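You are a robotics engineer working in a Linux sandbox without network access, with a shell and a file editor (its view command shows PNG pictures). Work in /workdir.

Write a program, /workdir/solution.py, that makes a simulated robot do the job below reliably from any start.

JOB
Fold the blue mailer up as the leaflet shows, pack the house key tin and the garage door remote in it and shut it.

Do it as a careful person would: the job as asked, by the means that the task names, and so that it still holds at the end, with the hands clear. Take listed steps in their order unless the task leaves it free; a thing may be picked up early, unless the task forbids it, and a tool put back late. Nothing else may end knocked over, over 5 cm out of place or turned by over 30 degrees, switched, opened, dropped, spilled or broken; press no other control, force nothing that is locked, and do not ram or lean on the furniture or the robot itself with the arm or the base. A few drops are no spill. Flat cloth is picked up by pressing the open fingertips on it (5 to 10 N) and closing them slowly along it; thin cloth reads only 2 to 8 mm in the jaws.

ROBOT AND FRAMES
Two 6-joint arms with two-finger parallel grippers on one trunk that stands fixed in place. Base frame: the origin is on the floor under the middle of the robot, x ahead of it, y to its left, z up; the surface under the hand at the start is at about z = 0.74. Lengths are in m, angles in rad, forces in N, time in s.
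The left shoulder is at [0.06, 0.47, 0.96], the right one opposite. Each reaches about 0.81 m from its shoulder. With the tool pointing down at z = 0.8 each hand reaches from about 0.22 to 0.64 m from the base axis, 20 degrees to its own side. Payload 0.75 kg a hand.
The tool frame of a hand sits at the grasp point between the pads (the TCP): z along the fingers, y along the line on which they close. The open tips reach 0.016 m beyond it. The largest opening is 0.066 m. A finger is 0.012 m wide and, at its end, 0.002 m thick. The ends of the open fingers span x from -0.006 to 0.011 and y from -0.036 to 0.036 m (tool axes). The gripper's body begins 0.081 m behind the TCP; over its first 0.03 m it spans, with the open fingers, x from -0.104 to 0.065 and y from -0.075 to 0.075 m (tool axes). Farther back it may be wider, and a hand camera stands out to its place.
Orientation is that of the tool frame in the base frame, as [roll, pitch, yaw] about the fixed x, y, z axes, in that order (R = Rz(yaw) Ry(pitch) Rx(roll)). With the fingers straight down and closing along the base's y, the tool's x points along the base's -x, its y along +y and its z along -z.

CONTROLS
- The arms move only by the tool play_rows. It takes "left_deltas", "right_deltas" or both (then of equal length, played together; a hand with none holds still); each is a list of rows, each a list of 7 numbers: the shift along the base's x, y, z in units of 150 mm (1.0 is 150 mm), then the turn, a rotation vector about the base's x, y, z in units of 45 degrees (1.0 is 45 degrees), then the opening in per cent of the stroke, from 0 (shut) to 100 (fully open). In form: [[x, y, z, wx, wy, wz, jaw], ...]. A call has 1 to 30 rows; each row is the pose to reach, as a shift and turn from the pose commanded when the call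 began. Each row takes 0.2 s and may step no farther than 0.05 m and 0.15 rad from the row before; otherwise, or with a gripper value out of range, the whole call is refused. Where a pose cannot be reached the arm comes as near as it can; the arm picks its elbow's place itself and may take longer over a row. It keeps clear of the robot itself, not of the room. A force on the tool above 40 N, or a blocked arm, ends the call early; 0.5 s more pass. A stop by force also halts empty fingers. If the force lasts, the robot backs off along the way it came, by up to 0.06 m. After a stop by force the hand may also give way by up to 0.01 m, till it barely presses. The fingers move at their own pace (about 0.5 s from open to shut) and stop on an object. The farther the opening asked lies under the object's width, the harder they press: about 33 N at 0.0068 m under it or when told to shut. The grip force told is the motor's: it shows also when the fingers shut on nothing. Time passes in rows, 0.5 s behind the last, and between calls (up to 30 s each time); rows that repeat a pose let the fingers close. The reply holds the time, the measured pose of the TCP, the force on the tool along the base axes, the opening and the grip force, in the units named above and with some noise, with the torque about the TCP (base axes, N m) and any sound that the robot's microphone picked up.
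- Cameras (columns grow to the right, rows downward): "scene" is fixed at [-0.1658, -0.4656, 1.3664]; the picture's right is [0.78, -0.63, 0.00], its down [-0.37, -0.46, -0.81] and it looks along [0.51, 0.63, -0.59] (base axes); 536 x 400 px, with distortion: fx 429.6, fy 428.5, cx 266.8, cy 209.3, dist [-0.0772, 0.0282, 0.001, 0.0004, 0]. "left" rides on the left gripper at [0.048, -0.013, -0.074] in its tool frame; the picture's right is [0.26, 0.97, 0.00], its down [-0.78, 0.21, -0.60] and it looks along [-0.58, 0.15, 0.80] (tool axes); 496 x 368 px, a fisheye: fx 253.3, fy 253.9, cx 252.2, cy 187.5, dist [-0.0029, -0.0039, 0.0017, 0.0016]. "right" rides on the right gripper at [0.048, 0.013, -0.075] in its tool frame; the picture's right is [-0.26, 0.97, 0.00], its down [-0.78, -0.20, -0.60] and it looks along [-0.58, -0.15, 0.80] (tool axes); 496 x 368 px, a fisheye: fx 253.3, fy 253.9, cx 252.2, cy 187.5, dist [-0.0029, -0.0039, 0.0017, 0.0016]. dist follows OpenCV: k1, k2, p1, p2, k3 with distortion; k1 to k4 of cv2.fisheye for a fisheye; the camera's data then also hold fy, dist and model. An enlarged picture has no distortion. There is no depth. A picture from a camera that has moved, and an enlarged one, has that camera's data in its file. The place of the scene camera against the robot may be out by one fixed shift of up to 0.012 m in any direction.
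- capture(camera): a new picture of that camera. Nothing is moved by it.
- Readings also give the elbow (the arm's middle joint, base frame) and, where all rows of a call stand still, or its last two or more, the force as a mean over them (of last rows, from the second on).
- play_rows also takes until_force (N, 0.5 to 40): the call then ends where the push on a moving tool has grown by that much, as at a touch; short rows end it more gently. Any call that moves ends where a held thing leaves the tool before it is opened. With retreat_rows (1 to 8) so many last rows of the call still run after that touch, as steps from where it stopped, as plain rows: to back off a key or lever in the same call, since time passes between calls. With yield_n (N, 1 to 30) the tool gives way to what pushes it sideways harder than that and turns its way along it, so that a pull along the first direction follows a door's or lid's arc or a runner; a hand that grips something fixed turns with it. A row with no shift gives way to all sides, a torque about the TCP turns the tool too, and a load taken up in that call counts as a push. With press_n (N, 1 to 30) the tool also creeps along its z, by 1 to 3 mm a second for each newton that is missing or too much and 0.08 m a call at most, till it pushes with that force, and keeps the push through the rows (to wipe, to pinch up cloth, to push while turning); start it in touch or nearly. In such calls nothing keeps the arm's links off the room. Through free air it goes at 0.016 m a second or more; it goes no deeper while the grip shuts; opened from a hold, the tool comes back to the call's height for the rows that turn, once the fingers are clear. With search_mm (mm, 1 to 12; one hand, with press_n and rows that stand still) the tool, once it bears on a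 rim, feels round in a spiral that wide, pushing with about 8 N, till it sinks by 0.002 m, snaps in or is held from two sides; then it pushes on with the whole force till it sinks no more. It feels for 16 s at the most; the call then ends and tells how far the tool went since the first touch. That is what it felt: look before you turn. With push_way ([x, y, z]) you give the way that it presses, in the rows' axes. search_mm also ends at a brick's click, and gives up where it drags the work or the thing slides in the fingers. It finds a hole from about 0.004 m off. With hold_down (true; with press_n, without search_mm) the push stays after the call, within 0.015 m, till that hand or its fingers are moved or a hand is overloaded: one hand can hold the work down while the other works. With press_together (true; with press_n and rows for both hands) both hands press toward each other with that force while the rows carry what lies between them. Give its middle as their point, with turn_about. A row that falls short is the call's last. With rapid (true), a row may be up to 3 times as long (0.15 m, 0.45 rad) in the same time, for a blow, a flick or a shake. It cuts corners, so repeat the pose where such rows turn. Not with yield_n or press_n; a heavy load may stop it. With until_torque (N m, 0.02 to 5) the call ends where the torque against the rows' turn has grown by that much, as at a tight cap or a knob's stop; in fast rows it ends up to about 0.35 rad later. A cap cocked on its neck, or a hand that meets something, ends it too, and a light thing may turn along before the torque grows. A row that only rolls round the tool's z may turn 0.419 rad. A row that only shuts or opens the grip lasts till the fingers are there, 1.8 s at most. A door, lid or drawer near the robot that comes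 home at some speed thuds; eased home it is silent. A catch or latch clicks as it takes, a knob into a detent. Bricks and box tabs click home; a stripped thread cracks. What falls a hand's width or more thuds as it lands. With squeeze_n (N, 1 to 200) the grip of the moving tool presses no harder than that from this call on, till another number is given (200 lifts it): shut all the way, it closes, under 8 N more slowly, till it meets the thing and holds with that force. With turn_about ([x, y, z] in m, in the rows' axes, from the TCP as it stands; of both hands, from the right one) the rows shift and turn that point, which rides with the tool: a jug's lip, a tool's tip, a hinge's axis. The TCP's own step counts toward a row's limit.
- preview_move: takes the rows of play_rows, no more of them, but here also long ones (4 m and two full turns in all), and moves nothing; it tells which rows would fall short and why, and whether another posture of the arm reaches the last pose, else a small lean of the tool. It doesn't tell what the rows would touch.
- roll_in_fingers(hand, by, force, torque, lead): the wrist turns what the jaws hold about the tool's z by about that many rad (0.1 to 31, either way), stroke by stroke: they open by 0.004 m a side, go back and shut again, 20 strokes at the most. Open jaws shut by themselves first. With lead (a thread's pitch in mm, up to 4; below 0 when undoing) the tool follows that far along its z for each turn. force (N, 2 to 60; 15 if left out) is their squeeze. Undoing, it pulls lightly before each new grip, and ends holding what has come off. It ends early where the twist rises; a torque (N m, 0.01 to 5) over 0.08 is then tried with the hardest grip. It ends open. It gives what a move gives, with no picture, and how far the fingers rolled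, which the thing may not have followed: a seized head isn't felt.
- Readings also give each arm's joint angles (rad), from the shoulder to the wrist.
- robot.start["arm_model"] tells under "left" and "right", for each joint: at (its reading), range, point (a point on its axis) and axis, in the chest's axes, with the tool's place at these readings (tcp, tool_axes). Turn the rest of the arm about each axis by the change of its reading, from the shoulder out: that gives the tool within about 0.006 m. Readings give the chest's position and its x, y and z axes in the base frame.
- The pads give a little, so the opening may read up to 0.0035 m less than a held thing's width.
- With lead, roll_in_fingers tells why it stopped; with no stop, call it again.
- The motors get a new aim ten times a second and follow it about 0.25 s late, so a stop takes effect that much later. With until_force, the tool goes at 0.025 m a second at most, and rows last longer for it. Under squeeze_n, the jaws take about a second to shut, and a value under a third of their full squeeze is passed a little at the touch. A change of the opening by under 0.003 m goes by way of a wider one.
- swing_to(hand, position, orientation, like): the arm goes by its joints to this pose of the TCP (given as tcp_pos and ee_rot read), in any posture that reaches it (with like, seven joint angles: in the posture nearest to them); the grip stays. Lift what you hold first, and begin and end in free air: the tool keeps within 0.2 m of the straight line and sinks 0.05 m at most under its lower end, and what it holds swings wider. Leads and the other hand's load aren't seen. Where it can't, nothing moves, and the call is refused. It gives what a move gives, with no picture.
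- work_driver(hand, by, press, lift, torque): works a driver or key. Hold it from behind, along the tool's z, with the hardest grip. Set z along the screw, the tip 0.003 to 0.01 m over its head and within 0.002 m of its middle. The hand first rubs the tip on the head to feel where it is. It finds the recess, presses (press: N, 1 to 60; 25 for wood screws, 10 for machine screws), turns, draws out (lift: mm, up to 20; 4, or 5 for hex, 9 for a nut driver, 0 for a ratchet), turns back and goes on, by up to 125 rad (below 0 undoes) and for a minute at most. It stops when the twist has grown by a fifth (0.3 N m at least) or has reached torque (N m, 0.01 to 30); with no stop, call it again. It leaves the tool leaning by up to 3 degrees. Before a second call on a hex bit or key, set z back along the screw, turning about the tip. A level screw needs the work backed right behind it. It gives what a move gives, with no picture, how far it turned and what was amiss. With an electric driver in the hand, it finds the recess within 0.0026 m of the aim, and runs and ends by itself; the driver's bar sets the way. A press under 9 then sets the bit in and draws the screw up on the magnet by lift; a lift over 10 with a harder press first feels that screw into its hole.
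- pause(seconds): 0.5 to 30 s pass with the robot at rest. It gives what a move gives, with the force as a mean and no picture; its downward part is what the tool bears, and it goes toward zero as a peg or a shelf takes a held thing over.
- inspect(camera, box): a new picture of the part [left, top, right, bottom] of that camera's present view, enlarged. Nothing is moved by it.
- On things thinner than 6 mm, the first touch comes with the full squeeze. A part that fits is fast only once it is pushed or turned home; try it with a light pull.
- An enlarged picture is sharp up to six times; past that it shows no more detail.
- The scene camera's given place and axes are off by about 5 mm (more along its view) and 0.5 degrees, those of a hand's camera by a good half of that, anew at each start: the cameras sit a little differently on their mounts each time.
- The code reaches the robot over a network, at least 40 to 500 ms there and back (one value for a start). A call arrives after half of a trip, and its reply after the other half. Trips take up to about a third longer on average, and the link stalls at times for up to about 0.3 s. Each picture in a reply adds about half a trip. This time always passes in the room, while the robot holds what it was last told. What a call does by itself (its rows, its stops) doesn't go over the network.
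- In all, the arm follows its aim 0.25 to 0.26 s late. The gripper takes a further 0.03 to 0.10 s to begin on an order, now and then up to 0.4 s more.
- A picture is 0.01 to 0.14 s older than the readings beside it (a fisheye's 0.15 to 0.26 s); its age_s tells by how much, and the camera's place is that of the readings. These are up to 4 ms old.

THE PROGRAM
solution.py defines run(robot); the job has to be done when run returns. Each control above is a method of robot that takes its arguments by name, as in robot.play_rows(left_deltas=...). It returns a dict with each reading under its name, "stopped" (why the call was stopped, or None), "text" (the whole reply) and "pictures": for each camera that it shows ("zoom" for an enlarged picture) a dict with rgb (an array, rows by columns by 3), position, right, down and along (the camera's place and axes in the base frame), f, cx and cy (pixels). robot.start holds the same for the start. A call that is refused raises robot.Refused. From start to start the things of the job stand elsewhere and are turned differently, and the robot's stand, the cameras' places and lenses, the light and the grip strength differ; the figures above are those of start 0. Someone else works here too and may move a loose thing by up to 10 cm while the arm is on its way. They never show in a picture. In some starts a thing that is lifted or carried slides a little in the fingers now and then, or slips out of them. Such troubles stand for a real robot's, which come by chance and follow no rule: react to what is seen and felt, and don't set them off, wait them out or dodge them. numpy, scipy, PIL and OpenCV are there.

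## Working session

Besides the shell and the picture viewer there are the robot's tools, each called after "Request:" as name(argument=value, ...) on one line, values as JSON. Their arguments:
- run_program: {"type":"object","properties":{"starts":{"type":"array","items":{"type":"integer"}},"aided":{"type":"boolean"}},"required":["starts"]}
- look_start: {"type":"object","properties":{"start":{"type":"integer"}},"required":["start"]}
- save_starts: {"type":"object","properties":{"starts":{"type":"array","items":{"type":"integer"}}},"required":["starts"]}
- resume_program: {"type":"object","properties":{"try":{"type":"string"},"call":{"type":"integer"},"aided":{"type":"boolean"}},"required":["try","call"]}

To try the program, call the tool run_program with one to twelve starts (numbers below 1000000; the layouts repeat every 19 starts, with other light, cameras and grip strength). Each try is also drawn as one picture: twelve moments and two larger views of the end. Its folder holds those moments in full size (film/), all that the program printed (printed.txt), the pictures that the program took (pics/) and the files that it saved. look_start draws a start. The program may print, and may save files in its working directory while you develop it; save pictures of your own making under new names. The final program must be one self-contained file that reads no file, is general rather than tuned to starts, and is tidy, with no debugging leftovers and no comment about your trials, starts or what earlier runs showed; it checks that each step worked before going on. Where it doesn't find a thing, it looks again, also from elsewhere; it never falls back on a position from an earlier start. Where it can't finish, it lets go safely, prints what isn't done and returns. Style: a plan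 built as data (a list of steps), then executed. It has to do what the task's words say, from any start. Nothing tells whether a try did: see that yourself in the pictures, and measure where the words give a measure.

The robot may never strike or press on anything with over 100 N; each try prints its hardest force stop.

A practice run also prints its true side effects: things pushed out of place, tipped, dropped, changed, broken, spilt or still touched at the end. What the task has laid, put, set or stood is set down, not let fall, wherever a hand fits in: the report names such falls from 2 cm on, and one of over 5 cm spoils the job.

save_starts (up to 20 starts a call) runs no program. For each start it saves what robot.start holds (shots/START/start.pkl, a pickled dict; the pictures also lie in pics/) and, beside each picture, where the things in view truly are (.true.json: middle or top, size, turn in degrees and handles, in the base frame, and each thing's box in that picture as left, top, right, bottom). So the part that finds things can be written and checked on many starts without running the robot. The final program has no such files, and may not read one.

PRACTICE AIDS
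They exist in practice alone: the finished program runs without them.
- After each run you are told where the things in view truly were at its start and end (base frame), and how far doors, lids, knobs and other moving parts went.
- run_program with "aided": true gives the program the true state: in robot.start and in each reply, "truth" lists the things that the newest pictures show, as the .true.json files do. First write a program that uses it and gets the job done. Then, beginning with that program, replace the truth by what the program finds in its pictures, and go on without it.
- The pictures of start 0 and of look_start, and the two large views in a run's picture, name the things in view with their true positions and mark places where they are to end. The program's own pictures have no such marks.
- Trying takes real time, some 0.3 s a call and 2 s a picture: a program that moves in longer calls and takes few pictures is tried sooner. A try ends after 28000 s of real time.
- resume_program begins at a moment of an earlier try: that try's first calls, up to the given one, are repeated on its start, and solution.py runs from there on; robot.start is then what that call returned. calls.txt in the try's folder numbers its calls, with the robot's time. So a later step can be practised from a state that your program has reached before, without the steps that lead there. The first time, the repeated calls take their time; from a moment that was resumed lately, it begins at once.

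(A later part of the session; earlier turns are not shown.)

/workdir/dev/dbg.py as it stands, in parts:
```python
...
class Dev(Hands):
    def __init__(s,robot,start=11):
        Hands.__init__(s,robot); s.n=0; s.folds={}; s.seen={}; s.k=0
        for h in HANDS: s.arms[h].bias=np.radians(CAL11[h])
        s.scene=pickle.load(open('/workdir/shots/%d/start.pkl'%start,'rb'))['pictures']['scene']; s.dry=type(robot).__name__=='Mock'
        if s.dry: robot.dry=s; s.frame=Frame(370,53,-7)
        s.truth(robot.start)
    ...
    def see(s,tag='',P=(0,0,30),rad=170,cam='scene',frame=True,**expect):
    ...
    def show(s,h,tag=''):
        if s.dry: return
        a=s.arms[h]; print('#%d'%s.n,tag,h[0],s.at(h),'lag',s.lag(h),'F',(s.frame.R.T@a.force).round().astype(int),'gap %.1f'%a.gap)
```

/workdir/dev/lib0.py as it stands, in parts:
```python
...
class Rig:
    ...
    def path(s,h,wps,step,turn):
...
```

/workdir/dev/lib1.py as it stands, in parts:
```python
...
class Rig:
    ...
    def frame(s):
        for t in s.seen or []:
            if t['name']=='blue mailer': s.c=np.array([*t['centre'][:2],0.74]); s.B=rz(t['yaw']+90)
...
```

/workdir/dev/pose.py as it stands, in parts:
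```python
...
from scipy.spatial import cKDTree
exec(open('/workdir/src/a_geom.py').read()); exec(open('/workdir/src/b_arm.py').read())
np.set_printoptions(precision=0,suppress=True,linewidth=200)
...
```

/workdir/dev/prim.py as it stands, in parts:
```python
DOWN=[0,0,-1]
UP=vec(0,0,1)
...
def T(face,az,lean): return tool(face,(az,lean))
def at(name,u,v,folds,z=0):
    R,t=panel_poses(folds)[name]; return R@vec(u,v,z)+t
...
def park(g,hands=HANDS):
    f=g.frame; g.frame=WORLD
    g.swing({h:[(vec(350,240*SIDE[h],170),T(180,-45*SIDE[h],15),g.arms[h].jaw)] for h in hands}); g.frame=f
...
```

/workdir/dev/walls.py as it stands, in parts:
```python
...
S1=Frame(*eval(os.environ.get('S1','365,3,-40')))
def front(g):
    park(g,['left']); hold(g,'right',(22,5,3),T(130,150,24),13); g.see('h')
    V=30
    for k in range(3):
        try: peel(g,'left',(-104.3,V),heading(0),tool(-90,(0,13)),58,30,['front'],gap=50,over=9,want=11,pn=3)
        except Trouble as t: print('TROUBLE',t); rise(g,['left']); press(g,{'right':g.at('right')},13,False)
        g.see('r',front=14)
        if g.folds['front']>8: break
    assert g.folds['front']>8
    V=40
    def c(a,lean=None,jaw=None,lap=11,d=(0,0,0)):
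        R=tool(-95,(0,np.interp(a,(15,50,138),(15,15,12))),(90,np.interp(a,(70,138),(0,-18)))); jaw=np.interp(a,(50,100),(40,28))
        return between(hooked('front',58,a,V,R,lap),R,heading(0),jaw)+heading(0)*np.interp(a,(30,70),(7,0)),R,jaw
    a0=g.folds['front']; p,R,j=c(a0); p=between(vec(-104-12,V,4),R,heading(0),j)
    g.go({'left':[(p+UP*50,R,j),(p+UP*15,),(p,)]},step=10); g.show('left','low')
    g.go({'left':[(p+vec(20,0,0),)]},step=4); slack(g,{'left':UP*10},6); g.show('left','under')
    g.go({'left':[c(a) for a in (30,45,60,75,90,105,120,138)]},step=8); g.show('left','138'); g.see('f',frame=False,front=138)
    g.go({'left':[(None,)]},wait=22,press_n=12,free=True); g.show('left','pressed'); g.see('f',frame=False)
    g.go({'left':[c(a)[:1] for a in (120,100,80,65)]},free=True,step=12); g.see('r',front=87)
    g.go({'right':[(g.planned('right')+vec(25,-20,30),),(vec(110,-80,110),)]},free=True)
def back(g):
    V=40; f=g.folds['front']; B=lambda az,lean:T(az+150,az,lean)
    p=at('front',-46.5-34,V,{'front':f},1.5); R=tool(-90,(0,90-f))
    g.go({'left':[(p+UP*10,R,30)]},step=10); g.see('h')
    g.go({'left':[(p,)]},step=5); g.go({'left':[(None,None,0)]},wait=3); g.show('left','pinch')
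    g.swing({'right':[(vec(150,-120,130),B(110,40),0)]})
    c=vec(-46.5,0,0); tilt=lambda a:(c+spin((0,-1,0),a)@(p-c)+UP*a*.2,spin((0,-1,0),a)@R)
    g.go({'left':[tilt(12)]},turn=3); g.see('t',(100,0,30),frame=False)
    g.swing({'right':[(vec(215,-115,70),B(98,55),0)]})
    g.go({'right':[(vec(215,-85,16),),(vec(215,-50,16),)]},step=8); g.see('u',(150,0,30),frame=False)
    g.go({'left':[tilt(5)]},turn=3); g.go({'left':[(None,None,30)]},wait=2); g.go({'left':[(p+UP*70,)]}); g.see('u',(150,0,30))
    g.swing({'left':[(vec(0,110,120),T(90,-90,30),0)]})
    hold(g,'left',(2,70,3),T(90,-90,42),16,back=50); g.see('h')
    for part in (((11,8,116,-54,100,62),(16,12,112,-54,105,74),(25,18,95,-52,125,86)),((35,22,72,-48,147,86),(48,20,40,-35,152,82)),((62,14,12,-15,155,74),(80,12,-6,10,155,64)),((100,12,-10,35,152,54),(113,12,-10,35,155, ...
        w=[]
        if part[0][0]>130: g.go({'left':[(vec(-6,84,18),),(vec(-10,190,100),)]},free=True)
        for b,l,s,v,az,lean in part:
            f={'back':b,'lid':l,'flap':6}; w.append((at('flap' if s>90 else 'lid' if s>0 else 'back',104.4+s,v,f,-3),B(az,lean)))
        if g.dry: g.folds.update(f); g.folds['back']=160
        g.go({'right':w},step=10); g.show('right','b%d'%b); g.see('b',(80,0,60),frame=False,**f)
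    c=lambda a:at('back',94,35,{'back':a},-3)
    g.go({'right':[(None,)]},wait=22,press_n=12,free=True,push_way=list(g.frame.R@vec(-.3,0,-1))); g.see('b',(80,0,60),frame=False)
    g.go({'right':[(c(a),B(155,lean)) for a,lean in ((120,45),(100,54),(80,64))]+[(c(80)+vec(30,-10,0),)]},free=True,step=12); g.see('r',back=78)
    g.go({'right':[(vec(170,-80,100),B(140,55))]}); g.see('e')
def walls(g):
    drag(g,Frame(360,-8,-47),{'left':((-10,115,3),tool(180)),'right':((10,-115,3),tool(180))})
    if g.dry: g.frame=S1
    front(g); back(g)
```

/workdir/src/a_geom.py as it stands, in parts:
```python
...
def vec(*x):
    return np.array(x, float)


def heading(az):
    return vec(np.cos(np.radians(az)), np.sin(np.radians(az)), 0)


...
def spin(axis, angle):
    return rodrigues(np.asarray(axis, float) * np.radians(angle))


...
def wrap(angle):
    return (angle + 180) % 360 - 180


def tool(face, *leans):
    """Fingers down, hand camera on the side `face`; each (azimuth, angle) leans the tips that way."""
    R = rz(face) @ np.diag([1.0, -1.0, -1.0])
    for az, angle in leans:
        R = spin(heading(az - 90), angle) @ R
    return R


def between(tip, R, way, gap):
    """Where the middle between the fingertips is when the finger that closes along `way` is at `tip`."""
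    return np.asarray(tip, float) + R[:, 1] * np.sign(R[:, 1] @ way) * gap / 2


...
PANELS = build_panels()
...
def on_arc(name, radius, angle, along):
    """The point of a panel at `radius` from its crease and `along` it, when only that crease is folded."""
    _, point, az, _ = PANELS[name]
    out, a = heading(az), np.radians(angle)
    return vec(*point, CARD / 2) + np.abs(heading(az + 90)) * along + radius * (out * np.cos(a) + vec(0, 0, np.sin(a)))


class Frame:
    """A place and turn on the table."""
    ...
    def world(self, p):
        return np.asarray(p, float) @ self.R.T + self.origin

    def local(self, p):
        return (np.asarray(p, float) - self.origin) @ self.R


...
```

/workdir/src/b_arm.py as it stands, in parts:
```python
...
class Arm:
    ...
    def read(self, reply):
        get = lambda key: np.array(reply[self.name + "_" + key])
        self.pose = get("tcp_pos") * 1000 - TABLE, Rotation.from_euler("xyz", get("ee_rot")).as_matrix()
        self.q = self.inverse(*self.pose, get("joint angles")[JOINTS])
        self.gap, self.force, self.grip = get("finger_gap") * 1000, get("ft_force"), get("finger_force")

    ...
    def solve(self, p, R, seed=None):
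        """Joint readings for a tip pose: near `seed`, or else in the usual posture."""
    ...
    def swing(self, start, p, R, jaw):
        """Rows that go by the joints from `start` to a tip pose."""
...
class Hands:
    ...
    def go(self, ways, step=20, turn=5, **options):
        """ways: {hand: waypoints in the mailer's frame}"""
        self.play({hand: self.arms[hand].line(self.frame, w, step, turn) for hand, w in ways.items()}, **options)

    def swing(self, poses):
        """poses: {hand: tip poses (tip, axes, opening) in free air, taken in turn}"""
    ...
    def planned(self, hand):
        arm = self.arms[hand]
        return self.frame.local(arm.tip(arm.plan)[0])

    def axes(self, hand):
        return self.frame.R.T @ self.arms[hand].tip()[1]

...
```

Request:
run_program(starts=[11], aided=true)

```text
start 11: the program crashed; ended at 83 s after 49 calls; force stops 1, the hardest at 40 N; side effects: keybox is still touched; picture: runs/042_start11/film.png
truly, at the start (base frame, m): blue mailer middle [0.37, 0.053, 0.741], turned -97.0 degrees; house key tin middle [0.443, 0.358, 0.748], turned 157.0 degrees; blue mailer inside top [0.373, 0.052, 0.743], turned -97.0 degrees; garage door remote middle [0.381, -0.262, 0.748], turned -5.0 degrees; blue mailer right wall top middle [0.353, -0.091, 0.741], turned to -0.0 degrees (shut 90.0, open 0.0); blue mailer right outer wall middle [0.356, -0.059, 0.741], turned to -0.0 degrees (shut 90.0, open 0.0); blue mailer right inner wall middle [0.349, -0.122, 0.741], turned to -0.0 degrees (shut 90.0, open 0.0); blue mailer right front ear middle [0.284, -0.038, 0.741], turned to -0.0 degrees (shut 90.0, open 0.0); blue mailer right back ear middle [0.431, -0.055, 0.741], turned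 to 0.0 degrees (shut 90.0, open 0.0); blue mailer front wall middle [0.295, 0.062, 0.741], turned to 0.0 degrees (shut 90.0, open 0.0); blue mailer back wall middle [0.445, 0.044, 0.741], turned to -0.0 degrees (shut 90.0, open 0.0); blue mailer right lid wing middle [0.507, -0.057, 0.741], turned to 0.0 degrees (shut 90.0, open 0.0); blue mailer lid middle [0.518, 0.035, 0.741], turned to -0.0 degrees (shut 90.0, open 0.0); blue mailer left front ear middle [0.308, 0.161, 0.741], turned to -0.0 degrees (shut 90.0, open 0.0); blue mailer left outer wall middle [0.383, 0.164, 0.741], turned to -0.0 degrees (shut 90.0, open 0.0); blue mailer left wall top middle [0.387, 0.197, 0.741], turned to -0.0 degrees (shut 90.0, open 0.0)
truly, at the end (base frame, m): blue mailer middle [0.386, 0.011, 0.741], turned -133.0 degrees; house key tin middle [0.443, 0.358, 0.748], turned 157.0 degrees; blue mailer inside top [0.389, 0.008, 0.743], turned -133.0 degrees; garage door remote middle [0.381, -0.262, 0.748], turned -5.0 degrees; blue mailer back wall middle [0.442, -0.041, 0.741], turned to 0.0 degrees (shut 90.0, open 0.0); blue mailer front wall middle [0.331, 0.061, 0.742], turned to 0.1 degrees (shut 90.0, open 0.0); blue mailer left back ear middle [0.508, 0.034, 0.742], turned to 0.6 degrees (shut 90.0, open 0.0); blue mailer left front ear middle [0.399, 0.134, 0.742], turned to 0.2 degrees (shut 90.0, open 0.0); blue mailer right back ear middle [0.372, -0.113, 0.742], turned to 0.2 degrees (shut 90.0, open 0.0); blue mailer left outer wall middle [0.462, 0.093, 0.742], turned to 0.2 degrees (shut 90.0, open 0.0); blue mailer right outer wall middle [0.31, -0.072, 0.741], turned to 0.0 degrees (shut 90.0, open 0.0); blue mailer lid middle [0.496, -0.091, 0.742], turned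 to -0.0 degrees (shut 90.0, open 0.0); blue mailer left wall top middle [0.484, 0.117, 0.742], turned to 0.3 degrees (shut 90.0, open 0.0); blue mailer right front ear middle [0.264, -0.013, 0.742], turned to 0.2 degrees (shut 90.0, open 0.0); blue mailer left lid wing middle [0.559, -0.022, 0.742], turned to 0.1 degrees (shut 90.0, open 0.0); blue mailer right wall top middle [0.288, -0.096, 0.742], turned to 0.2 degrees (shut 90.0, open 0.0)
truly, parts that move: blue mailer right wall top turns from 90 (shut) to 0 (open) degrees: -0 at the start, -0 to 0.5 on the way, 0.2 at the end; blue mailer right outer wall turns from 90 (shut) to 0 (open) degrees: -0 at the start, -0.1 to 0.5 on the way, 0 at the end; blue mailer right inner wall turns from 90 (shut) to 0 (open) degrees: -0 at the start, -0 to -0 on the way, -0 at the end; blue mailer right front ear turns from 90 (shut) to 0 (open) degrees: -0 at the start, -0 to 0.2 on the way, 0.2 at the end; blue mailer right back ear turns from 90 (shut) to 0 (open) degrees: 0 at the start, 0 to 0.2 on the way, 0.2 at the end; blue mailer front wall turns from 90 (shut) to 0 (open) degrees: 0 at the start, 0 to 11.5 on the way, 0.1 at the end; blue mailer back wall turns from 90 (shut) to 0 (open) degrees: -0 at the start, -0 to 0.3 on the way, 0 at the end; blue mailer right lid wing turns from 90 (shut) to 0 (open) degrees: 0 at the start, 0 to 0.1 on the way, 0.1 at the end
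#7 01drag  @363,5,-41
#13 02h  @365,8,-41
dn -10,-1 F4,7; in -2,-2 F16,4; sl 1,-1 F9,-2;  1,0 F7,-5 2 sh4;  1,4 F10,-5 6 sh5;  2,9 F8,-5 12 sh5;  16,28 F-1,-3 0 sh5; 
#28 07r  @370,7,-42
dn -15,-1 F4,9; in -0,-2 F20,6; sl 2,-1 F12,-1;  2,-0 F8,-4 2 sh6;  3,4 F10,-5 6 sh6;  5,12 F1,-5 -0 sh6; 
#41 11r  @375,5,-43
dn -15,-1 F-1,6; 
TROUBLE stopped in row 14 (right hand): the force on the tool passed its limit at 40 N (the readings are from after the stop); the commanded pose is now the measured one
#49 12r  @386,10,-43
Traceback (most recent call last):
  File "solution.py", line 489, in run
    def run(robot): walls(Dev(robot))
                    ~~~~~^^^^^^^^^^^^
  File "solution.py", line 488, in walls
    front(g); back(g)
    ~~~~~^^^
  File "solution.py", line 449, in front
    assert g.folds['front']>8
           ^^^^^^^^^^^^^^^^^^
AssertionError
```

```bash
cd /workdir
cat > /tmp/s1.py <<'E'
exec(open('/workdir/dev/pose.py').read())
def q(h,f,p,R):
    try: return np.degrees(ARM[h].solve(f.world(p),f.R@R)).round().astype(int)
    except Trouble as t: return 'X'
for fr in ((365,5,-41),(365,20,-25),(380,0,-60)):
    f=Frame(*fr); print(fr)
    for face in (-90+13,90+13):
        print(' wing',face,[q('right',f,vec(246,0,0)+spin((0,1,0),b)@vec(-90,-110,0),spin((0,1,0),b)@tool(face)) for b in (0,35)])
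    for psi in (-25,0,25):
        b=35; p=vec(246,0,0)+spin((0,1,0),b)@vec(-322,35,0)
        print(' front',psi,q('left',f,p,tool(-90,(90,psi),(0,35))),[q('left',f,on_arc('front',30,e,35),tool(-90,(90,psi),(0,90-e))) for e in (55,70,90,120,140)])
E
python3 /tmp/s1.py
```

```text
(365, 5, -41)
 wing -77 [array([ 40,  38,  94,   0,  48, -22]), array([ 23,  43,  81,  32,  75, -53])]
 wing 103 [array([ 40,  38,  94,   0,  48, 157]), array([ 23,  43,  81,  32,  75, 127])]
 front -25 [ 44  17 102  45  33  53] [array([ 45,  32, 118, 104,  23, -11]), array([ 44,  33, 105,  52,  31,  45]), array([44, 42, 83, 30, 57, 75]), 'X', 'X']
 front 0 [ 57  16 100 -18  32 119] [array([  59,   29,  117,  -89,   10, -166]), array([ 57,  32, 103, -12,  26, 116]), array([ 54,  42,  79,   0,  59, 103]), 'X', 'X']
 front 25 [ 68  25  89 -47  57 149] ['X', array([ 68,  40,  92, -42,  51, 149]), array([ 64,  49,  69, -24,  73, 122]), 'X', 'X']
(365, 20, -25)
 wing -77 [array([ 39,  48,  75,   0,  57, -39]), array([ 27,  65,  38,  27, 100, -52])]
 wing 103 [array([ 39,  48,  75,   0,  57, 141]), array([ 27,  65,  38,  27, 100, 128])]
 front -25 [ 49  11 111  31  20  81] [array([ 53,  29, 125, 153,  17, -41]), array([ 49,  29, 115,  61,  17,  53]), array([45, 36, 96, 35, 44, 86]), array([ 41,  58,  59,  32,  86, 104]), 'X']
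 front 0 [ 62  15 101 -33  39 148] [array([  66,   30,  116,  -74,   23, -161]), array([ 61,  31, 105, -24,  30, 145]), array([ 55,  39,  84,   0,  56, 120]), array([ 49,  69,  33,  12, 106, 115]), 'X']
 front 25 [ 70  29  83 -45  70 159] ['X', array([ 69,  42,  87, -36,  61, 159]), array([ 64,  51,  66, -20,  80, 135]), 'X', 'X']
(380, 0, -60)
 wing -77 [array([ 43,  33, 105,   0,  42,   0]), array([ 23,  30, 107,  43,  56, -49])]
 wing 103 ['X', array([ 23,  30, 107,  43,  56, 131])]
 front -25 [39 27 85 46 54 37] [array([ 37,  39, 102,  68,  40,   4]), array([39, 42, 88, 42, 49, 37]), array([42, 53, 62, 25, 75, 63]), 'X', 'X']
 front 0 [50 20 94 11 32 72] [array([ 48,  32, 112,  72,   7,   8]), array([50, 35, 97,  7, 29, 74]), array([52, 47, 70,  0, 63, 81]), 'X', 'X']
 front 25 [ 62  22  94 -44  39 129] ['X', array([ 62,  37,  97, -47,  36, 133]), array([ 62,  48,  73, -28,  63, 105]), 'X', 'X']
```

```bash
cd /workdir && cp dev/walls.py dev/walls_old.py && python3 - <<'E'
s=open('dev/walls.py').read()
i=s.index('def front(g)'); j=s.index('def back(g)')
s=s[:i]+'''PSI=-25; V=35
def pitched(p,b): return vec(246,0,0)+spin((0,1,0),b)@(vec(*p)-vec(246,0,0))
def wing(g,b=35,dv=0):
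    R=tool(-77); p=vec(156,-110+dv,0)
    g.swing({'right':[(p+UP*60,R,66)]}); g.go({'right':[(p+UP*z,) for z in (10,2)]},step=12)
    g.go({'right':[(None,)]},wait=7,press_n=4,push_way=DOWN,free=True); g.show('right','down')
    g.go({'right':[(None,None,0)]},wait=5,press_n=4,push_way=DOWN,free=True); g.show('right','shut')
    g.go({'right':[(pitched(p,a),spin((0,1,0),a)@R) for a in np.linspace(0,b,5)[1:]]},step=8,turn=3); g.show('right','up')
def wall(e,r=32,h=0,s=(0,0,0)):
    return on_arc('front',r,e,V)+UP*h+vec(*s),tool(-90,(90,PSI),(0,90-e))
def moved(g,goal,k,p,R):
    a=g.frame; f=Frame(*(a.origin+(goal.origin-a.origin)*k)[:2],a.yaw+(goal.yaw-a.yaw)*k)
    return a.local(f.world(p)),a.R.T@f.R@R
def front(g):
    park(g,['left']); wing(g); g.see('w',(0,0,90),250,frame=False)
    if not g.dry: print(g.frame.local(g.true.origin),g.tilt,pitched((0,0,0),35),'gap',g.arms['right'].gap)
    R=wall(58)[1]; p=pitched((-46.5-44,V,1.5),35)+R[:,2]*13
    g.swing({'left':[(p-R[:,2]*60,R,50)]}); g.go({'left':[(p,)]},step=10); g.see('w',(0,0,120),200,frame=False)
    g.go({'left':[(None,None,0)]},wait=3); g.show('left','pinch')
    g.go({'right':[(None,None,66)]},wait=2); Rr=g.axes('right'); g.go({'right':[(g.planned('right')-Rr[:,2]*90,)]}); g.see('w',(0,0,90),250,frame=False)
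    park(g,['right'])
    goal=Frame(345,25,-12)
    g.go({'left':[wall(62,h=40),wall(68,h=4)]},step=10); g.show('left','68'); g.see('f',frame=False,front=66)
    g.go({'left':[moved(g,goal,k,*wall(e,h=4)) for k,e in ((.3,80),(.6,92),(.85,104),(1,115),(1,125))]},step=8,turn=4); g.frame=goal; g.show('left','125'); g.see('f',frame=False,front=123)
    def push(e,lean,jaw):
        R=tool(-90,(90,PSI),(0,lean)); return between(at('front',-46.5-34,V,{'front':e},0),R,heading(0),jaw),R,jaw
    g.go({'left':[push(*x) for x in ((128,-35,12),(133,-25,24),(140,-12,34),(150,-5,36))]},step=4,turn=4); g.show('left','150'); g.see('f',frame=False,front=150)
    g.go({'left':[(None,)]},wait=12,press_n=12,push_way=DOWN,free=True); g.show('left','pressed'); g.see('f',frame=False)
    g.go({'left':[push(*x) for x in ((130,-5,36),(110,0,36),(90,0,36),(70,0,36))]},step=8,free=True); g.see('r',front=87)
'''+s[j:]
s=s.replace("front(g); back(g)","front(g)")
open('dev/walls.py','w').write(s)
E
./mk dev/prim.py dev/walls.py dev/x.py; python3 dev/dry.py 7
```

```text
#20 front:464 (18 rows)  l.finger/front=2@3
#21 front:467 (12 rows)  l.finger/front=2@3
#22 front:468 (13 rows)  l.finger/front=2@1
#23 front:469 (8 rows)  l.finger/front=4@3
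time 59 s, 23 calls
```

Request:
run_program(starts=[11], aided=true)

```text
start 11: the program ran to its end; ended at 65 s after 32 calls; force stops 0; side effects: none; picture: runs/043_start11/film.png
truly, at the start (base frame, m): blue mailer middle [0.37, 0.053, 0.741], turned -97.0 degrees; house key tin middle [0.443, 0.358, 0.748], turned 157.0 degrees; blue mailer inside top [0.373, 0.052, 0.743], turned -97.0 degrees; garage door remote middle [0.381, -0.262, 0.748], turned -5.0 degrees; blue mailer right wall top middle [0.353, -0.091, 0.741], turned to -0.0 degrees (shut 90.0, open 0.0); blue mailer right outer wall middle [0.356, -0.059, 0.741], turned to -0.0 degrees (shut 90.0, open 0.0); blue mailer right inner wall middle [0.349, -0.122, 0.741], turned to -0.0 degrees (shut 90.0, open 0.0); blue mailer right front ear middle [0.284, -0.038, 0.741], turned to -0.0 degrees (shut 90.0, open 0.0); blue mailer right back ear middle [0.431, -0.055, 0.741], turned to 0.0 degrees (shut 90.0, open 0.0); blue mailer front wall middle [0.295, 0.062, 0.741], turned to 0.0 degrees (shut 90.0, open 0.0); blue mailer back wall middle [0.445, 0.044, 0.741], turned to -0.0 degrees (shut 90.0, open 0.0); blue mailer right lid wing middle [0.507, -0.057, 0.741], turned to 0.0 degrees (shut 90.0, open 0.0); blue mailer lid middle [0.518, 0.035, 0.741], turned to -0.0 degrees (shut 90.0, open 0.0); blue mailer left front ear middle [0.308, 0.161, 0.741], turned to -0.0 degrees (shut 90.0, open 0.0); blue mailer left outer wall middle [0.383, 0.164, 0.741], turned to -0.0 degrees (shut 90.0, open 0.0); blue mailer left wall top middle [0.387, 0.197, 0.741], turned to -0.0 degrees (shut 90.0, open 0.0)
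truly, at the end (base frame, m): blue mailer middle [0.349, 0.031, 0.741], turned -130.0 degrees; house key tin middle [0.443, 0.358, 0.748], turned 157.0 degrees; blue mailer inside top [0.352, 0.028, 0.743], turned -130.0 degrees; garage door remote middle [0.381, -0.262, 0.748], turned -5.0 degrees; blue mailer front wall middle [0.292, 0.079, 0.742], turned to 0.1 degrees (shut 90.0, open 0.0); blue mailer left front ear middle [0.357, 0.155, 0.742], turned to 0.1 degrees (shut 90.0, open 0.0); blue mailer left outer wall middle [0.422, 0.117, 0.742], turned to -0.0 degrees (shut 90.0, open 0.0); blue mailer right front ear middle [0.228, 0.002, 0.742], turned to 0.1 degrees (shut 90.0, open 0.0); blue mailer back wall middle [0.407, -0.018, 0.742], turned to 0.0 degrees (shut 90.0, open 0.0); blue mailer right outer wall middle [0.277, -0.055, 0.742], turned to 0.0 degrees (shut 90.0, open 0.0); blue mailer left wall top middle [0.443, 0.142, 0.742], turned to 0.4 degrees (shut 90.0, open 0.0); blue mailer left back ear middle [0.47, 0.06, 0.742], turned to 0.1 degrees (shut 90.0, open 0.0); blue mailer right wall top middle [0.256, -0.08, 0.742], turned to 0.4 degrees (shut 90.0, open 0.0); blue mailer left inner wall middle [0.463, 0.166, 0.742], turned to -0.0 degrees (shut 90.0, open 0.0); blue mailer right back ear middle [0.342, -0.093, 0.742], turned to 0.2 degrees (shut 90.0, open 0.0); blue mailer right inner wall middle [0.236, -0.104, 0.742], turned to -0.0 degrees (shut 90.0, open 0.0)
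truly, parts that move: blue mailer right wall top turns from 90 (shut) to 0 (open) degrees: -0 at the start, -0 to 0.4 on the way, 0.4 at the end; blue mailer right outer wall turns from 90 (shut) to 0 (open) degrees: -0 at the start, -0 to -0 on the way, 0 at the end; blue mailer right inner wall turns from 90 (shut) to 0 (open) degrees: -0 at the start, -0 to -0 on the way, -0 at the end; blue mailer right front ear turns from 90 (shut) to 0 (open) degrees: -0 at the start, -0 to 0.1 on the way, 0.1 at the end; blue mailer right back ear turns from 90 (shut) to 0 (open) degrees: 0 at the start, 0 to 0.2 on the way, 0.2 at the end; blue mailer front wall turns from 90 (shut) to 0 (open) degrees: 0 at the start, 0 to 0.1 on the way, 0.1 at the end; blue mailer back wall turns from 90 (shut) to 0 (open) degrees: -0 at the start, -0 to 0.1 on the way, 0 at the end; blue mailer right lid wing turns from 90 (shut) to 0 (open) degrees: 0 at the start, 0 to 0.3 on the way, 0.3 at the end
#7 01drag  @365,5,-41
#11 down r [ 155.3 -111.7    0.7] lag [0. 0. 0.] F [-1  0  7] gap 66.0
#12 shut r [ 156.  -112.3   -0.7] lag [0. 0. 0.] F [ 0 -3 13] gap 0.0
#13 up r [ 170.6 -107.1   50.8] lag [-1.6  2.9 -0.9] F [-3 -5  2] gap 0.0
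#14 02w  @363,25,-42
[-14.6  13.8   0. ] 0 [ 44.5   0.  141.1] gap 0.0
#17 03w  @363,25,-42
#18 pinch l [-21.9  28.2 185.7] lag [ 0.7 -1.3  1.4] F [-4  0  0] gap 0.3
#21 04w  @363,25,-42
#23 68 l [-63.1  37.9  37.4] lag [-4.6  2.9  2.2] F [-4  0  2] gap 0.3
#24 05f  @363,25,-42
#25 125 l [-31.   39.3  32.8] lag [-2.8  4.3  1. ] F [-4  2  2] gap 0.3
#26 06f  @363,25,-42
#27 150 l [-5.  40.7 14.6] lag [-5.1  5.7 -3.6] F [ 5 -1 -2] gap 36.2
#28 07f  @363,25,-42
#29 pressed l [ 2.9 33.   1.6] lag [0. 0. 0.] F [-5  6 15] gap 35.6
#30 08f  @364,22,-42
#32 09r  @349,31,-40
```

```bash
cd /workdir && ls runs/043_start11 runs/043_start11/film; cat runs/043_start11/calls.txt | cut -c1-200 | sed -n 8,14p; sed -n '/^#12/,/^#13/p' runs/043_start11/texts.txt | cut -c1-700; cat dev/mont.py
```

```text
runs/043_start11:
01drag.png
02w.png
03w.png
04w.png
05f.png
06f.png
07f.png
08f.png
09r.png
calls.txt
film
film.png
log.txt
pics
printed.txt
solution.py
texts.txt

runs/043_start11/film:
00_0s.png
01_5s.png
02_12s.png
03_21s.png
04_27s.png
05_33s.png
06_33s.png
07_39s.png
08_45s.png
09_54s.png
10_61s.png
11_65s.png
8 16.2 s play_rows
9 20.6 s play_rows
10 22.6 s play_rows
11 24.9 s play_rows
12 27.4 s play_rows
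13 30.5 s play_rows
14 30.7 s inspect
#12 t: 27.4
left_tcp_pos: [0.3538, 0.2325, 0.9456]
left_ee_rot: [-2.889, 0.239, -3.077]
left_ft_force: [2.8, -1.3, -0.4]
left_mean force: [2.0, -1.9, -0.6]
left_moment: [0.03, 0.01, 0.0]
left_finger_gap: 0.0001
left_finger_force: 22.7
left_joint angles: [0.661, -0.065, 0.0, 2.082, 0.051, 0.782, 0.665]
left_elbow: [0.0919, 0.4431, 1.2641]
right_tcp_pos: [0.4097, -0.1852, 0.7575]
right_ee_rot: [3.065, -0.035, -2.115]
right_ft_force: [-1.9, -2.5, 13.1]
right_mean force: [-1.3, -1.39, 8.0]
right_moment: [-0.04, 0.05, 0.02]
right_finger_gap: 0.0
right_finger_force: 25.7
right_joint angles: [0.658, 0.689, 0.0, 1.599, 0.075, 0.916, -0.417]
right_elbow: [0.2484, -0.3242, 1.1508]
right joints allow a turn about the tool's z of: [3.491, -2.618]
chest position: [-0.0002, -0.0001, 0.9599]
chest axes: [[1.0, 0.0, 0.0003], [0.0, 1.0, 0.0], [-0.0003, 0.0, 1.0]]
#13 t: 30.5
import sys,glob
from PIL import Image, ImageDraw
cols=int(sys.argv[1]); sc=float(sys.argv[2]); fs=[]
for a in sys.argv[3:]: fs+=sorted(glob.glob(a))
ims=[Image.open(f).convert('RGB') for f in fs]
W=int(max(i.size[0] for i in ims)*sc);H=int(max(i.size[1] for i in ims)*sc)
M=Image.new('RGB',(W*cols,H*((len(ims)+cols-1)//cols)))
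for j,(f,im) in enumerate(zip(fs,ims)):
    im=im.resize((int(im.size[0]*sc),int(im.size[1]*sc)),Image.LANCZOS); ImageDraw.Draw(im).text((3,3),f.split('/')[-1][:-4],fill=(255,255,0))
    M.paste(im,((j%cols)*W,(j//cols)*H))
M.save('/workdir/pics/m0.png')
```

View /workdir/runs/043_start11/film.png

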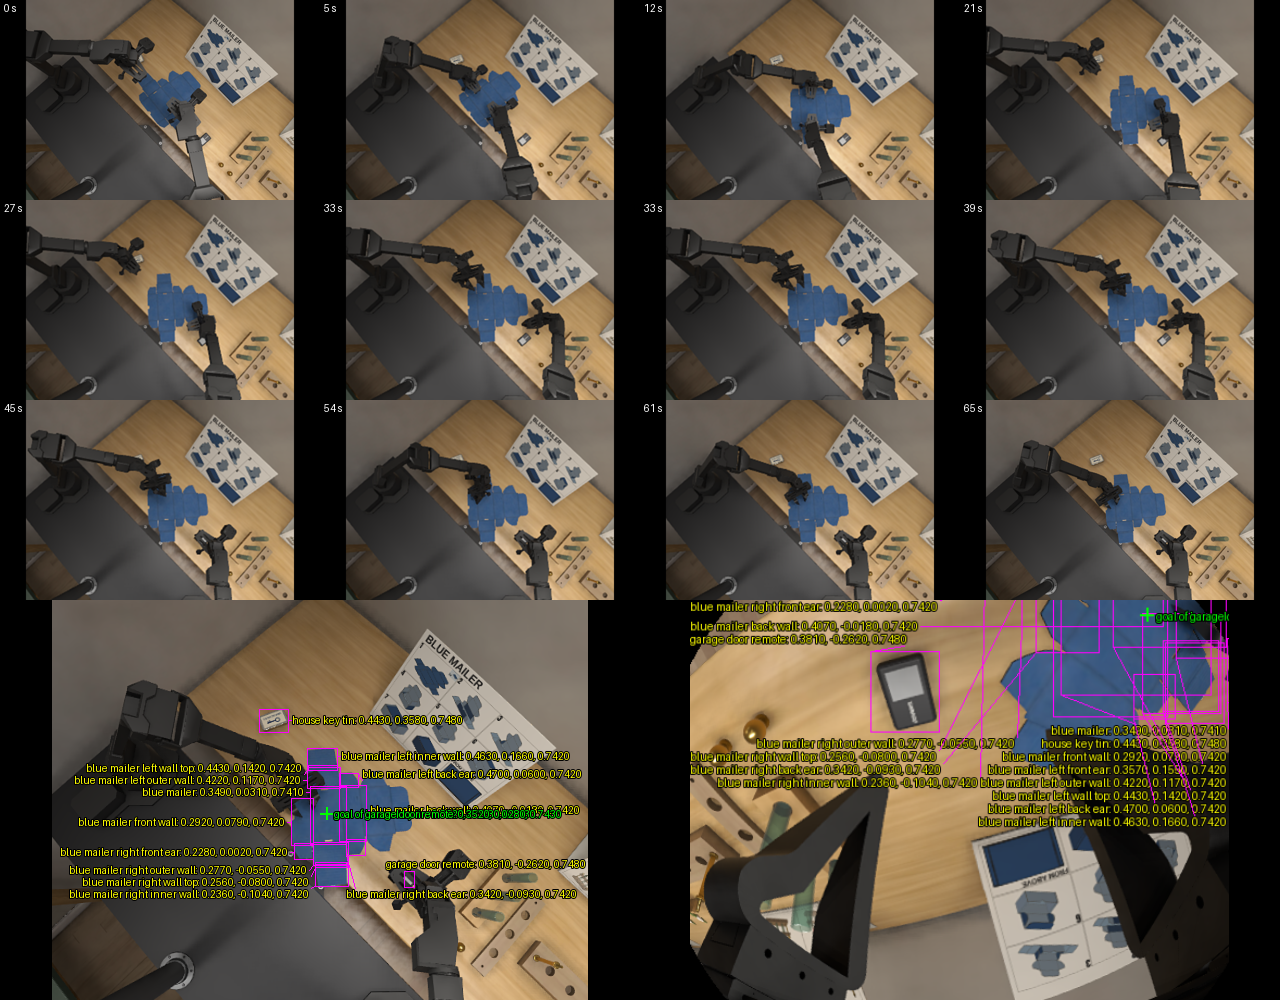

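```bash
cd /workdir
cat > /tmp/s2.py <<'E'
exec(open('/workdir/src/a_geom.py').read())
import json,pickle,sys
sys.path.insert(0,'/workdir/dev')
out=[]
for n in range(19):
    T={t['name']:t for c in ('left','right','scene') for t in json.load(open('/workdir/shots/%d/pics/000_%s.true.json'%(n,c)))['things']}
    m=T['blue mailer']; f=Frame(m['centre'][0]*1000,m['centre'][1]*1000,wrap(m['yaw']+90))
    P=f.world(np.array([(u,v,0) for p in PANELS.values() for u,v in p[3]]))
    g=lambda k:('%d,%d,%d'%(T[k]['centre'][0]*1000,T[k]['centre'][1]*1000,T[k]['yaw']) if k in T else '?')
    print(n,'%d,%d,%d'%(*f.origin[:2],f.yaw),'x %d..%d'%(P[:,0].min(),P[:,0].max()),'tin',g('house key tin'),'remote',g('garage door remote'))
    st=pickle.load(open('/workdir/shots/%d/start.pkl'%n,'rb')); c=st['pictures']['scene']
    X,Y=np.meshgrid(np.arange(100,760,4),np.arange(600,-600,-4)); d=(np.stack([X,Y,0*X+740],-1)/1000-c['position'])@np.array([c['right'],c['down'],c['along']]).T
    uv=cv2.projectPoints(d.reshape(-1,3),np.zeros(3),np.zeros(3),np.array([[c['f'],0,c['cx']],[0,c['fy'],c['cy']],[0,0,1.]]),np.array(c['dist'],float))[0].reshape(*X.shape,2).astype('f4')
    im=cv2.remap(c['rgb'],uv[...,0],uv[...,1],cv2.INTER_LINEAR)[...,::-1].copy()
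    for x in (180,245,650): im[::4,(x-100)//4]=(0,0,255)
    cv2.putText(im,str(n),(2,14),0,.5,(0,255,255)); out.append(im)
out+=[out[0]*0]*2
cv2.imwrite('/workdir/pics/m0.png',np.vstack([np.hstack(out[i:i+7]) for i in (0,7,14)]))
E
python3 /tmp/s2.py
```

```text
0 341,83,-20 x 212..588 tin 435,400,-69 remote 293,-230,130
1 414,57,-62 x 214..613 tin 474,298,161 remote 366,-280,-37
2 394,107,36 x 240..623 tin 391,442,-40 remote 477,-295,120
3 362,52,-26 x 228..605 tin 369,321,-155 remote 376,-262,91
4 388,-1,45 x 214..600 tin 447,299,156 remote 399,-260,-177
5 311,112,14 x 189..561 tin 419,461,177 remote 348,-242,40
6 411,110,21 x 281..658 tin 483,463,179 remote 527,-255,33
7 357,106,-23 x 225..602 tin 491,293,-102 remote 457,-238,4
8 422,102,24 x 290..667 tin 505,338,42 remote 447,-245,59
9 345,101,28 x 210..585 tin 365,396,-152 remote 459,-233,-95
10 409,117,-3 x 300..657 tin 368,359,-38 remote 395,-259,34
11 370,53,-7 x 256..619 tin 443,358,157 remote 381,-262,-5
12 370,30,21 x 240..617 tin 396,360,-164 remote 354,-279,49
13 433,89,36 x 279..662 tin 436,322,135 remote 429,-267,-106
14 412,165,16 x 288..661 tin 389,427,95 remote 373,-275,-129
15 392,38,18 x 265..640 tin 394,427,-29 remote 449,-241,-80
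16 407,115,-49 x 226..610 tin 452,313,-60 remote 322,-259,-159
17 387,31,27 x 252..629 tin 507,364,-81 remote 357,-316,147
18 418,30,24 x 286..663 tin 368,341,126 remote 382,-226,14
```

View /workdir/pics/m0.png

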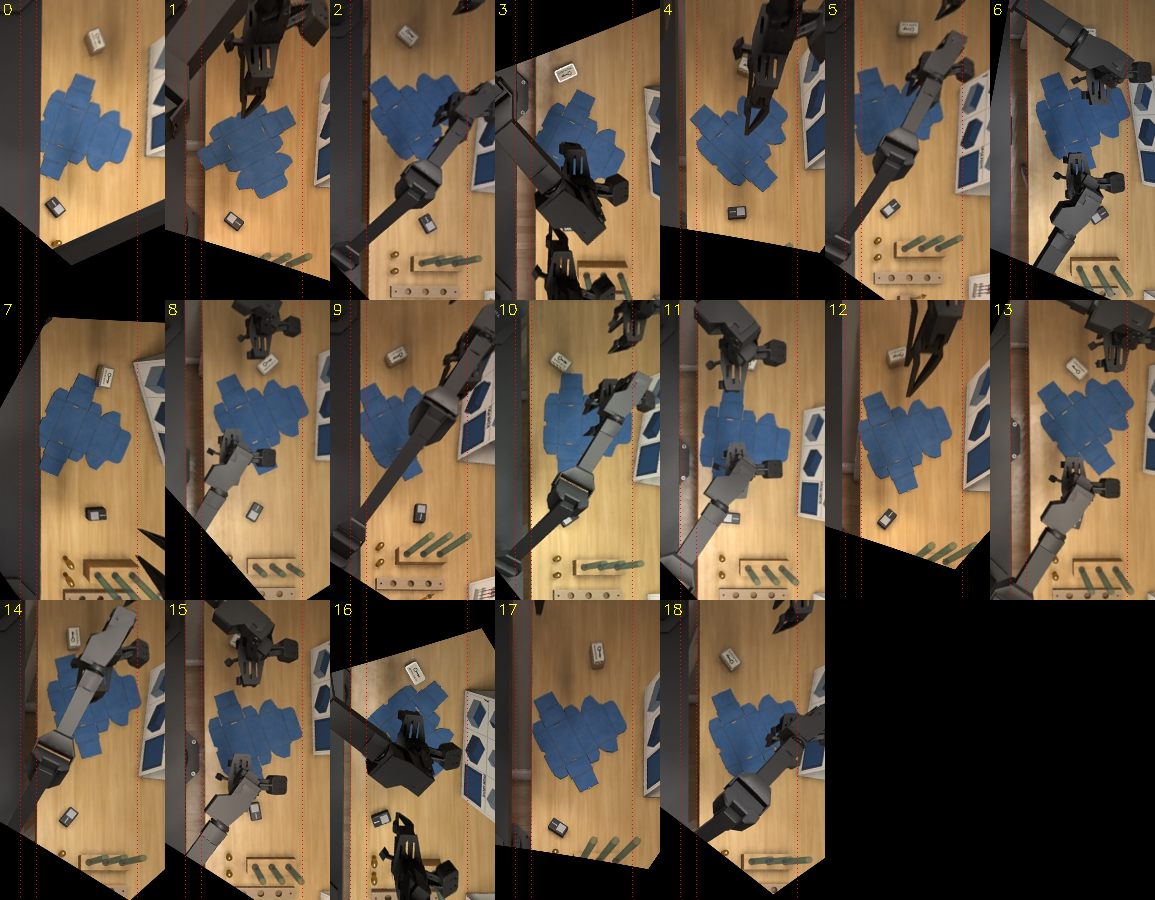

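```bash
cd /workdir && python3 dev/mont.py 3 0.75 shots/16/pics/000_scene.png shots/5/pics/000_scene.png shots/1/pics/000_scene.png shots/16/pics/000_right.png shots/5/pics/000_left.png shots/10/pics/000_scene.png; grep -n "def project" -A8 dev/lib1.py; python3 -c "
import pickle
s=pickle.load(open('/workdir/shots/16/start.pkl','rb'));print({k:v for k,v in s['pictures']['left'].items() if k!='rgb'})"
```

```text
10:def project(c,P):
11-    d=(P-np.array(c['position']))@np.array([c['right'],c['down'],c['along']]).T
12-    x,y=d[...,0]/d[...,2],d[...,1]/d[...,2]; k=c.get('dist')
13-    if k is not None and c.get('model')=='fisheye':
14-        r=np.hypot(d[...,0],d[...,1]); t=np.arctan2(r,d[...,2]); t2=t*t
15-        g=t*(1+t2*(k[0]+t2*(k[1]+t2*(k[2]+t2*k[3]))))/np.maximum(r,1e-9); x,y=d[...,0]*g,d[...,1]*g
16-    elif k is not None:
17-        r2=x*x+y*y; g=1+r2*(k[0]+r2*(k[1]+r2*k[4]))
18-        x,y=x*g+2*k[2]*x*y+k[3]*(r2+2*x*x),y*g+k[2]*(r2+2*y*y)+2*k[3]*x*y
{'position': array([0.3068, 0.2075, 1.0644]), 'right': array([-0.2539,  0.9672,  0.0112]), 'down': array([0.7811, 0.1982, 0.5921]), 'along': array([ 0.5704,  0.1591, -0.8059]), 'f': 253.3, 'cx': 252.2, 'cy': 187.5, 'fy': 253.9, 'dist': array([-0.0029, -0.0039,  0.0017,  0.0016]), 'model': 'fisheye', 'age_s': 0.173}
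```

View /workdir/pics/m0.png

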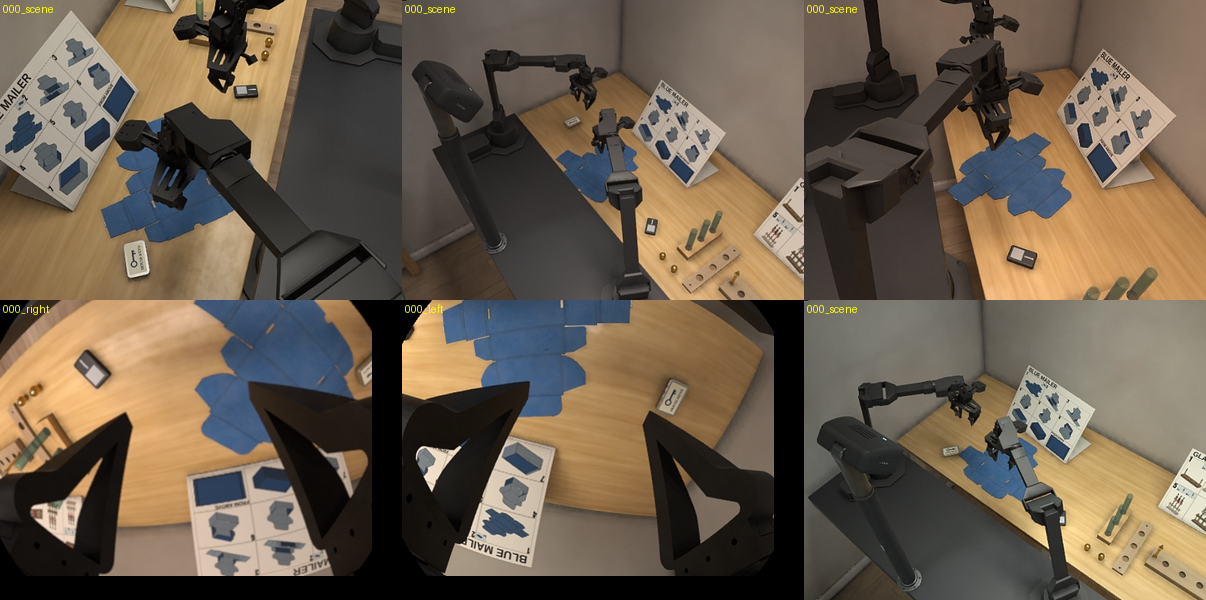

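```bash
cd /workdir
grep -l "=-[2-5][0-9]" runs/0[23]*/printed.txt; cat dev/q1.py; for f in $(grep -l "E=-[2-5][0-9]" runs/0[23][0-7]*/printed.txt | head -2); do echo $f; cut -c1-220 $f | head -40; done
```

```text
SIDE={'left':1,'right':-1}
def slack(g,ways,n=8,share=1.0,**kw):
    """takes up the play for the coming move without moving"""
    deltas={}
    for h,d in ways.items():
        a=g.arms[h]; p,R=a.tip(a.plan); dq=a.solve(p+g.frame.R@d,R,a.plan)-a.plan
        off0=a.aim-a.plan; off1=np.clip(off0+dq*6,-PLAY,PLAY); off1=off0+(off1-off0)*share; p0,R0=a.forward(a.aim); rows=[]
        for k in np.arange(1,n+1)/n:
            a.aim=a.plan+off0+(off1-off0)*k; p,R=a.forward(a.aim); rows.append([float(x) for x in (*(p-p0)/150,*rotvec(R@R0.T)/(np.pi/4),min(100,a.jaw/WIDE*100))])
        deltas[h+'_deltas']=rows
    r=g.take(g.robot.play_rows(**deltas,**kw))
    if r['stopped']: raise Trouble(r['stopped'])
def squeeze(g,u,edge,L,top,names,lean=15,face=180,over=8,together=0,step=8,pn=6,gap=66):
    R={h:T(face,-90*s,lean) for h,s in SIDE.items()}; P=lambda h,v,z:between(vec(u,SIDE[h]*v,z),R[h],vec(0,-SIDE[h],0),gap)
    tip=lambda h:(g.at(h)-P(h,edge,0))*[1,-SIDE[h],1]
    def st(tag,look=True):
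        if g.dry: return
        x=''
        if look:
            sys.stdout=open('/dev/null','w'); g.see('f',(u,0,0),edge+20,frame=False); sys.stdout=sys.__stdout__
            x=' '.join('/'.join('%.0f'%g.seen.get(n.replace('%s',h),-9) for n in names) for h in SIDE)+' sh%.0f'%g.frame.local(g.true.world((u,0,0)))[1]
        print(tag,'|'.join('%.0f,%.0f F%.0f,%.0f'%(*tip(h)[1:],-s*(g.frame.R.T@g.arms[h].force)[1],g.arms[h].force[2]) for h,s in SIDE.items()),x)
    g.swing({h:[(P(h,edge+10,60),R[h],gap)] for h in SIDE})
    g.go({h:[(P(h,edge+10,z),) for z in (10,5,1)] for h in SIDE},step=15)
    g.go({h:[(None,)] for h in SIDE},wait=7,press_n=pn,push_way=DOWN,free=True); st('dn',0)
    z0={h:tip(h)[2] for h in SIDE}; z=dict(z0)
    g.go({h:[(P(h,edge-over,z[h]),)] for h in SIDE},step=2,wait=1,press_n=pn,push_way=DOWN); st('in',1)
    if not together:
        slack(g,{h:UP*10 for h in SIDE},10); st('sl',0)
    else:
        g.go({h:[(g.planned(h)+UP*12,)] for h in SIDE},step=1.2,lead=0,press_n=together,press_together=True); st('up',0)
    for k in range(8):
        H={h:tip(h)[2]-z0[h] for h in SIDE}; m=np.mean(list(H.values()))
        if m>top: break
        dz={h:step-np.clip(H[h]-m,-3,3) for h in SIDE}
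        for h in SIDE: z[h]+=dz[h]
        m+=step if m>1 else 3; inw=over+L-np.sqrt(L*L-min(m,.92*L)**2)
        if together: g.go({h:[(g.planned(h)+UP*dz[h],)] for h in SIDE},step=1.2,lead=0,press_n=together,press_together=True)
        else: g.go({h:[(P(h,edge-inw,z[h]),)] for h in SIDE},step=2,lead=0)
        st('k%d'%k)
        if not g.dry and m>10 and max(abs(g.seen.get(n.replace('%s',h),0)) for n in names for h in SIDE)<1: break
    for h in SIDE: a=g.arms[h]; a.aim,a.plan=a.aim+(a.q-a.plan)*(1 if together else 0),a.q.copy() if together else a.plan
    g.go({h:[(g.planned(h)+vec(0,SIDE[h]*(25+L*.4),0),),(g.planned(h)+vec(0,SIDE[h]*(25+L*.4),40),)] for h in SIDE},free=True,step=8)
    g.see('r',(u,0,0),edge+20)
def run(robot):
    g=Dev(robot)
    S=['%s outer','%s top','%s inner']
    for a,k in (((-71,122.2,41,26,['%s front ear']),dict(lean=52,over=4,pn=3)),((71,122.2,41,26,['%s back ear']),dict(lean=52,over=14,pn=4)),((25,204,121,70,S),dict(step=12,lean=52,over=4,pn=3))):
        try: squeeze(g,*a,**k)
        except Trouble as t: print('TROUBLE',t); rise(g,HANDS); g.see('t')
```

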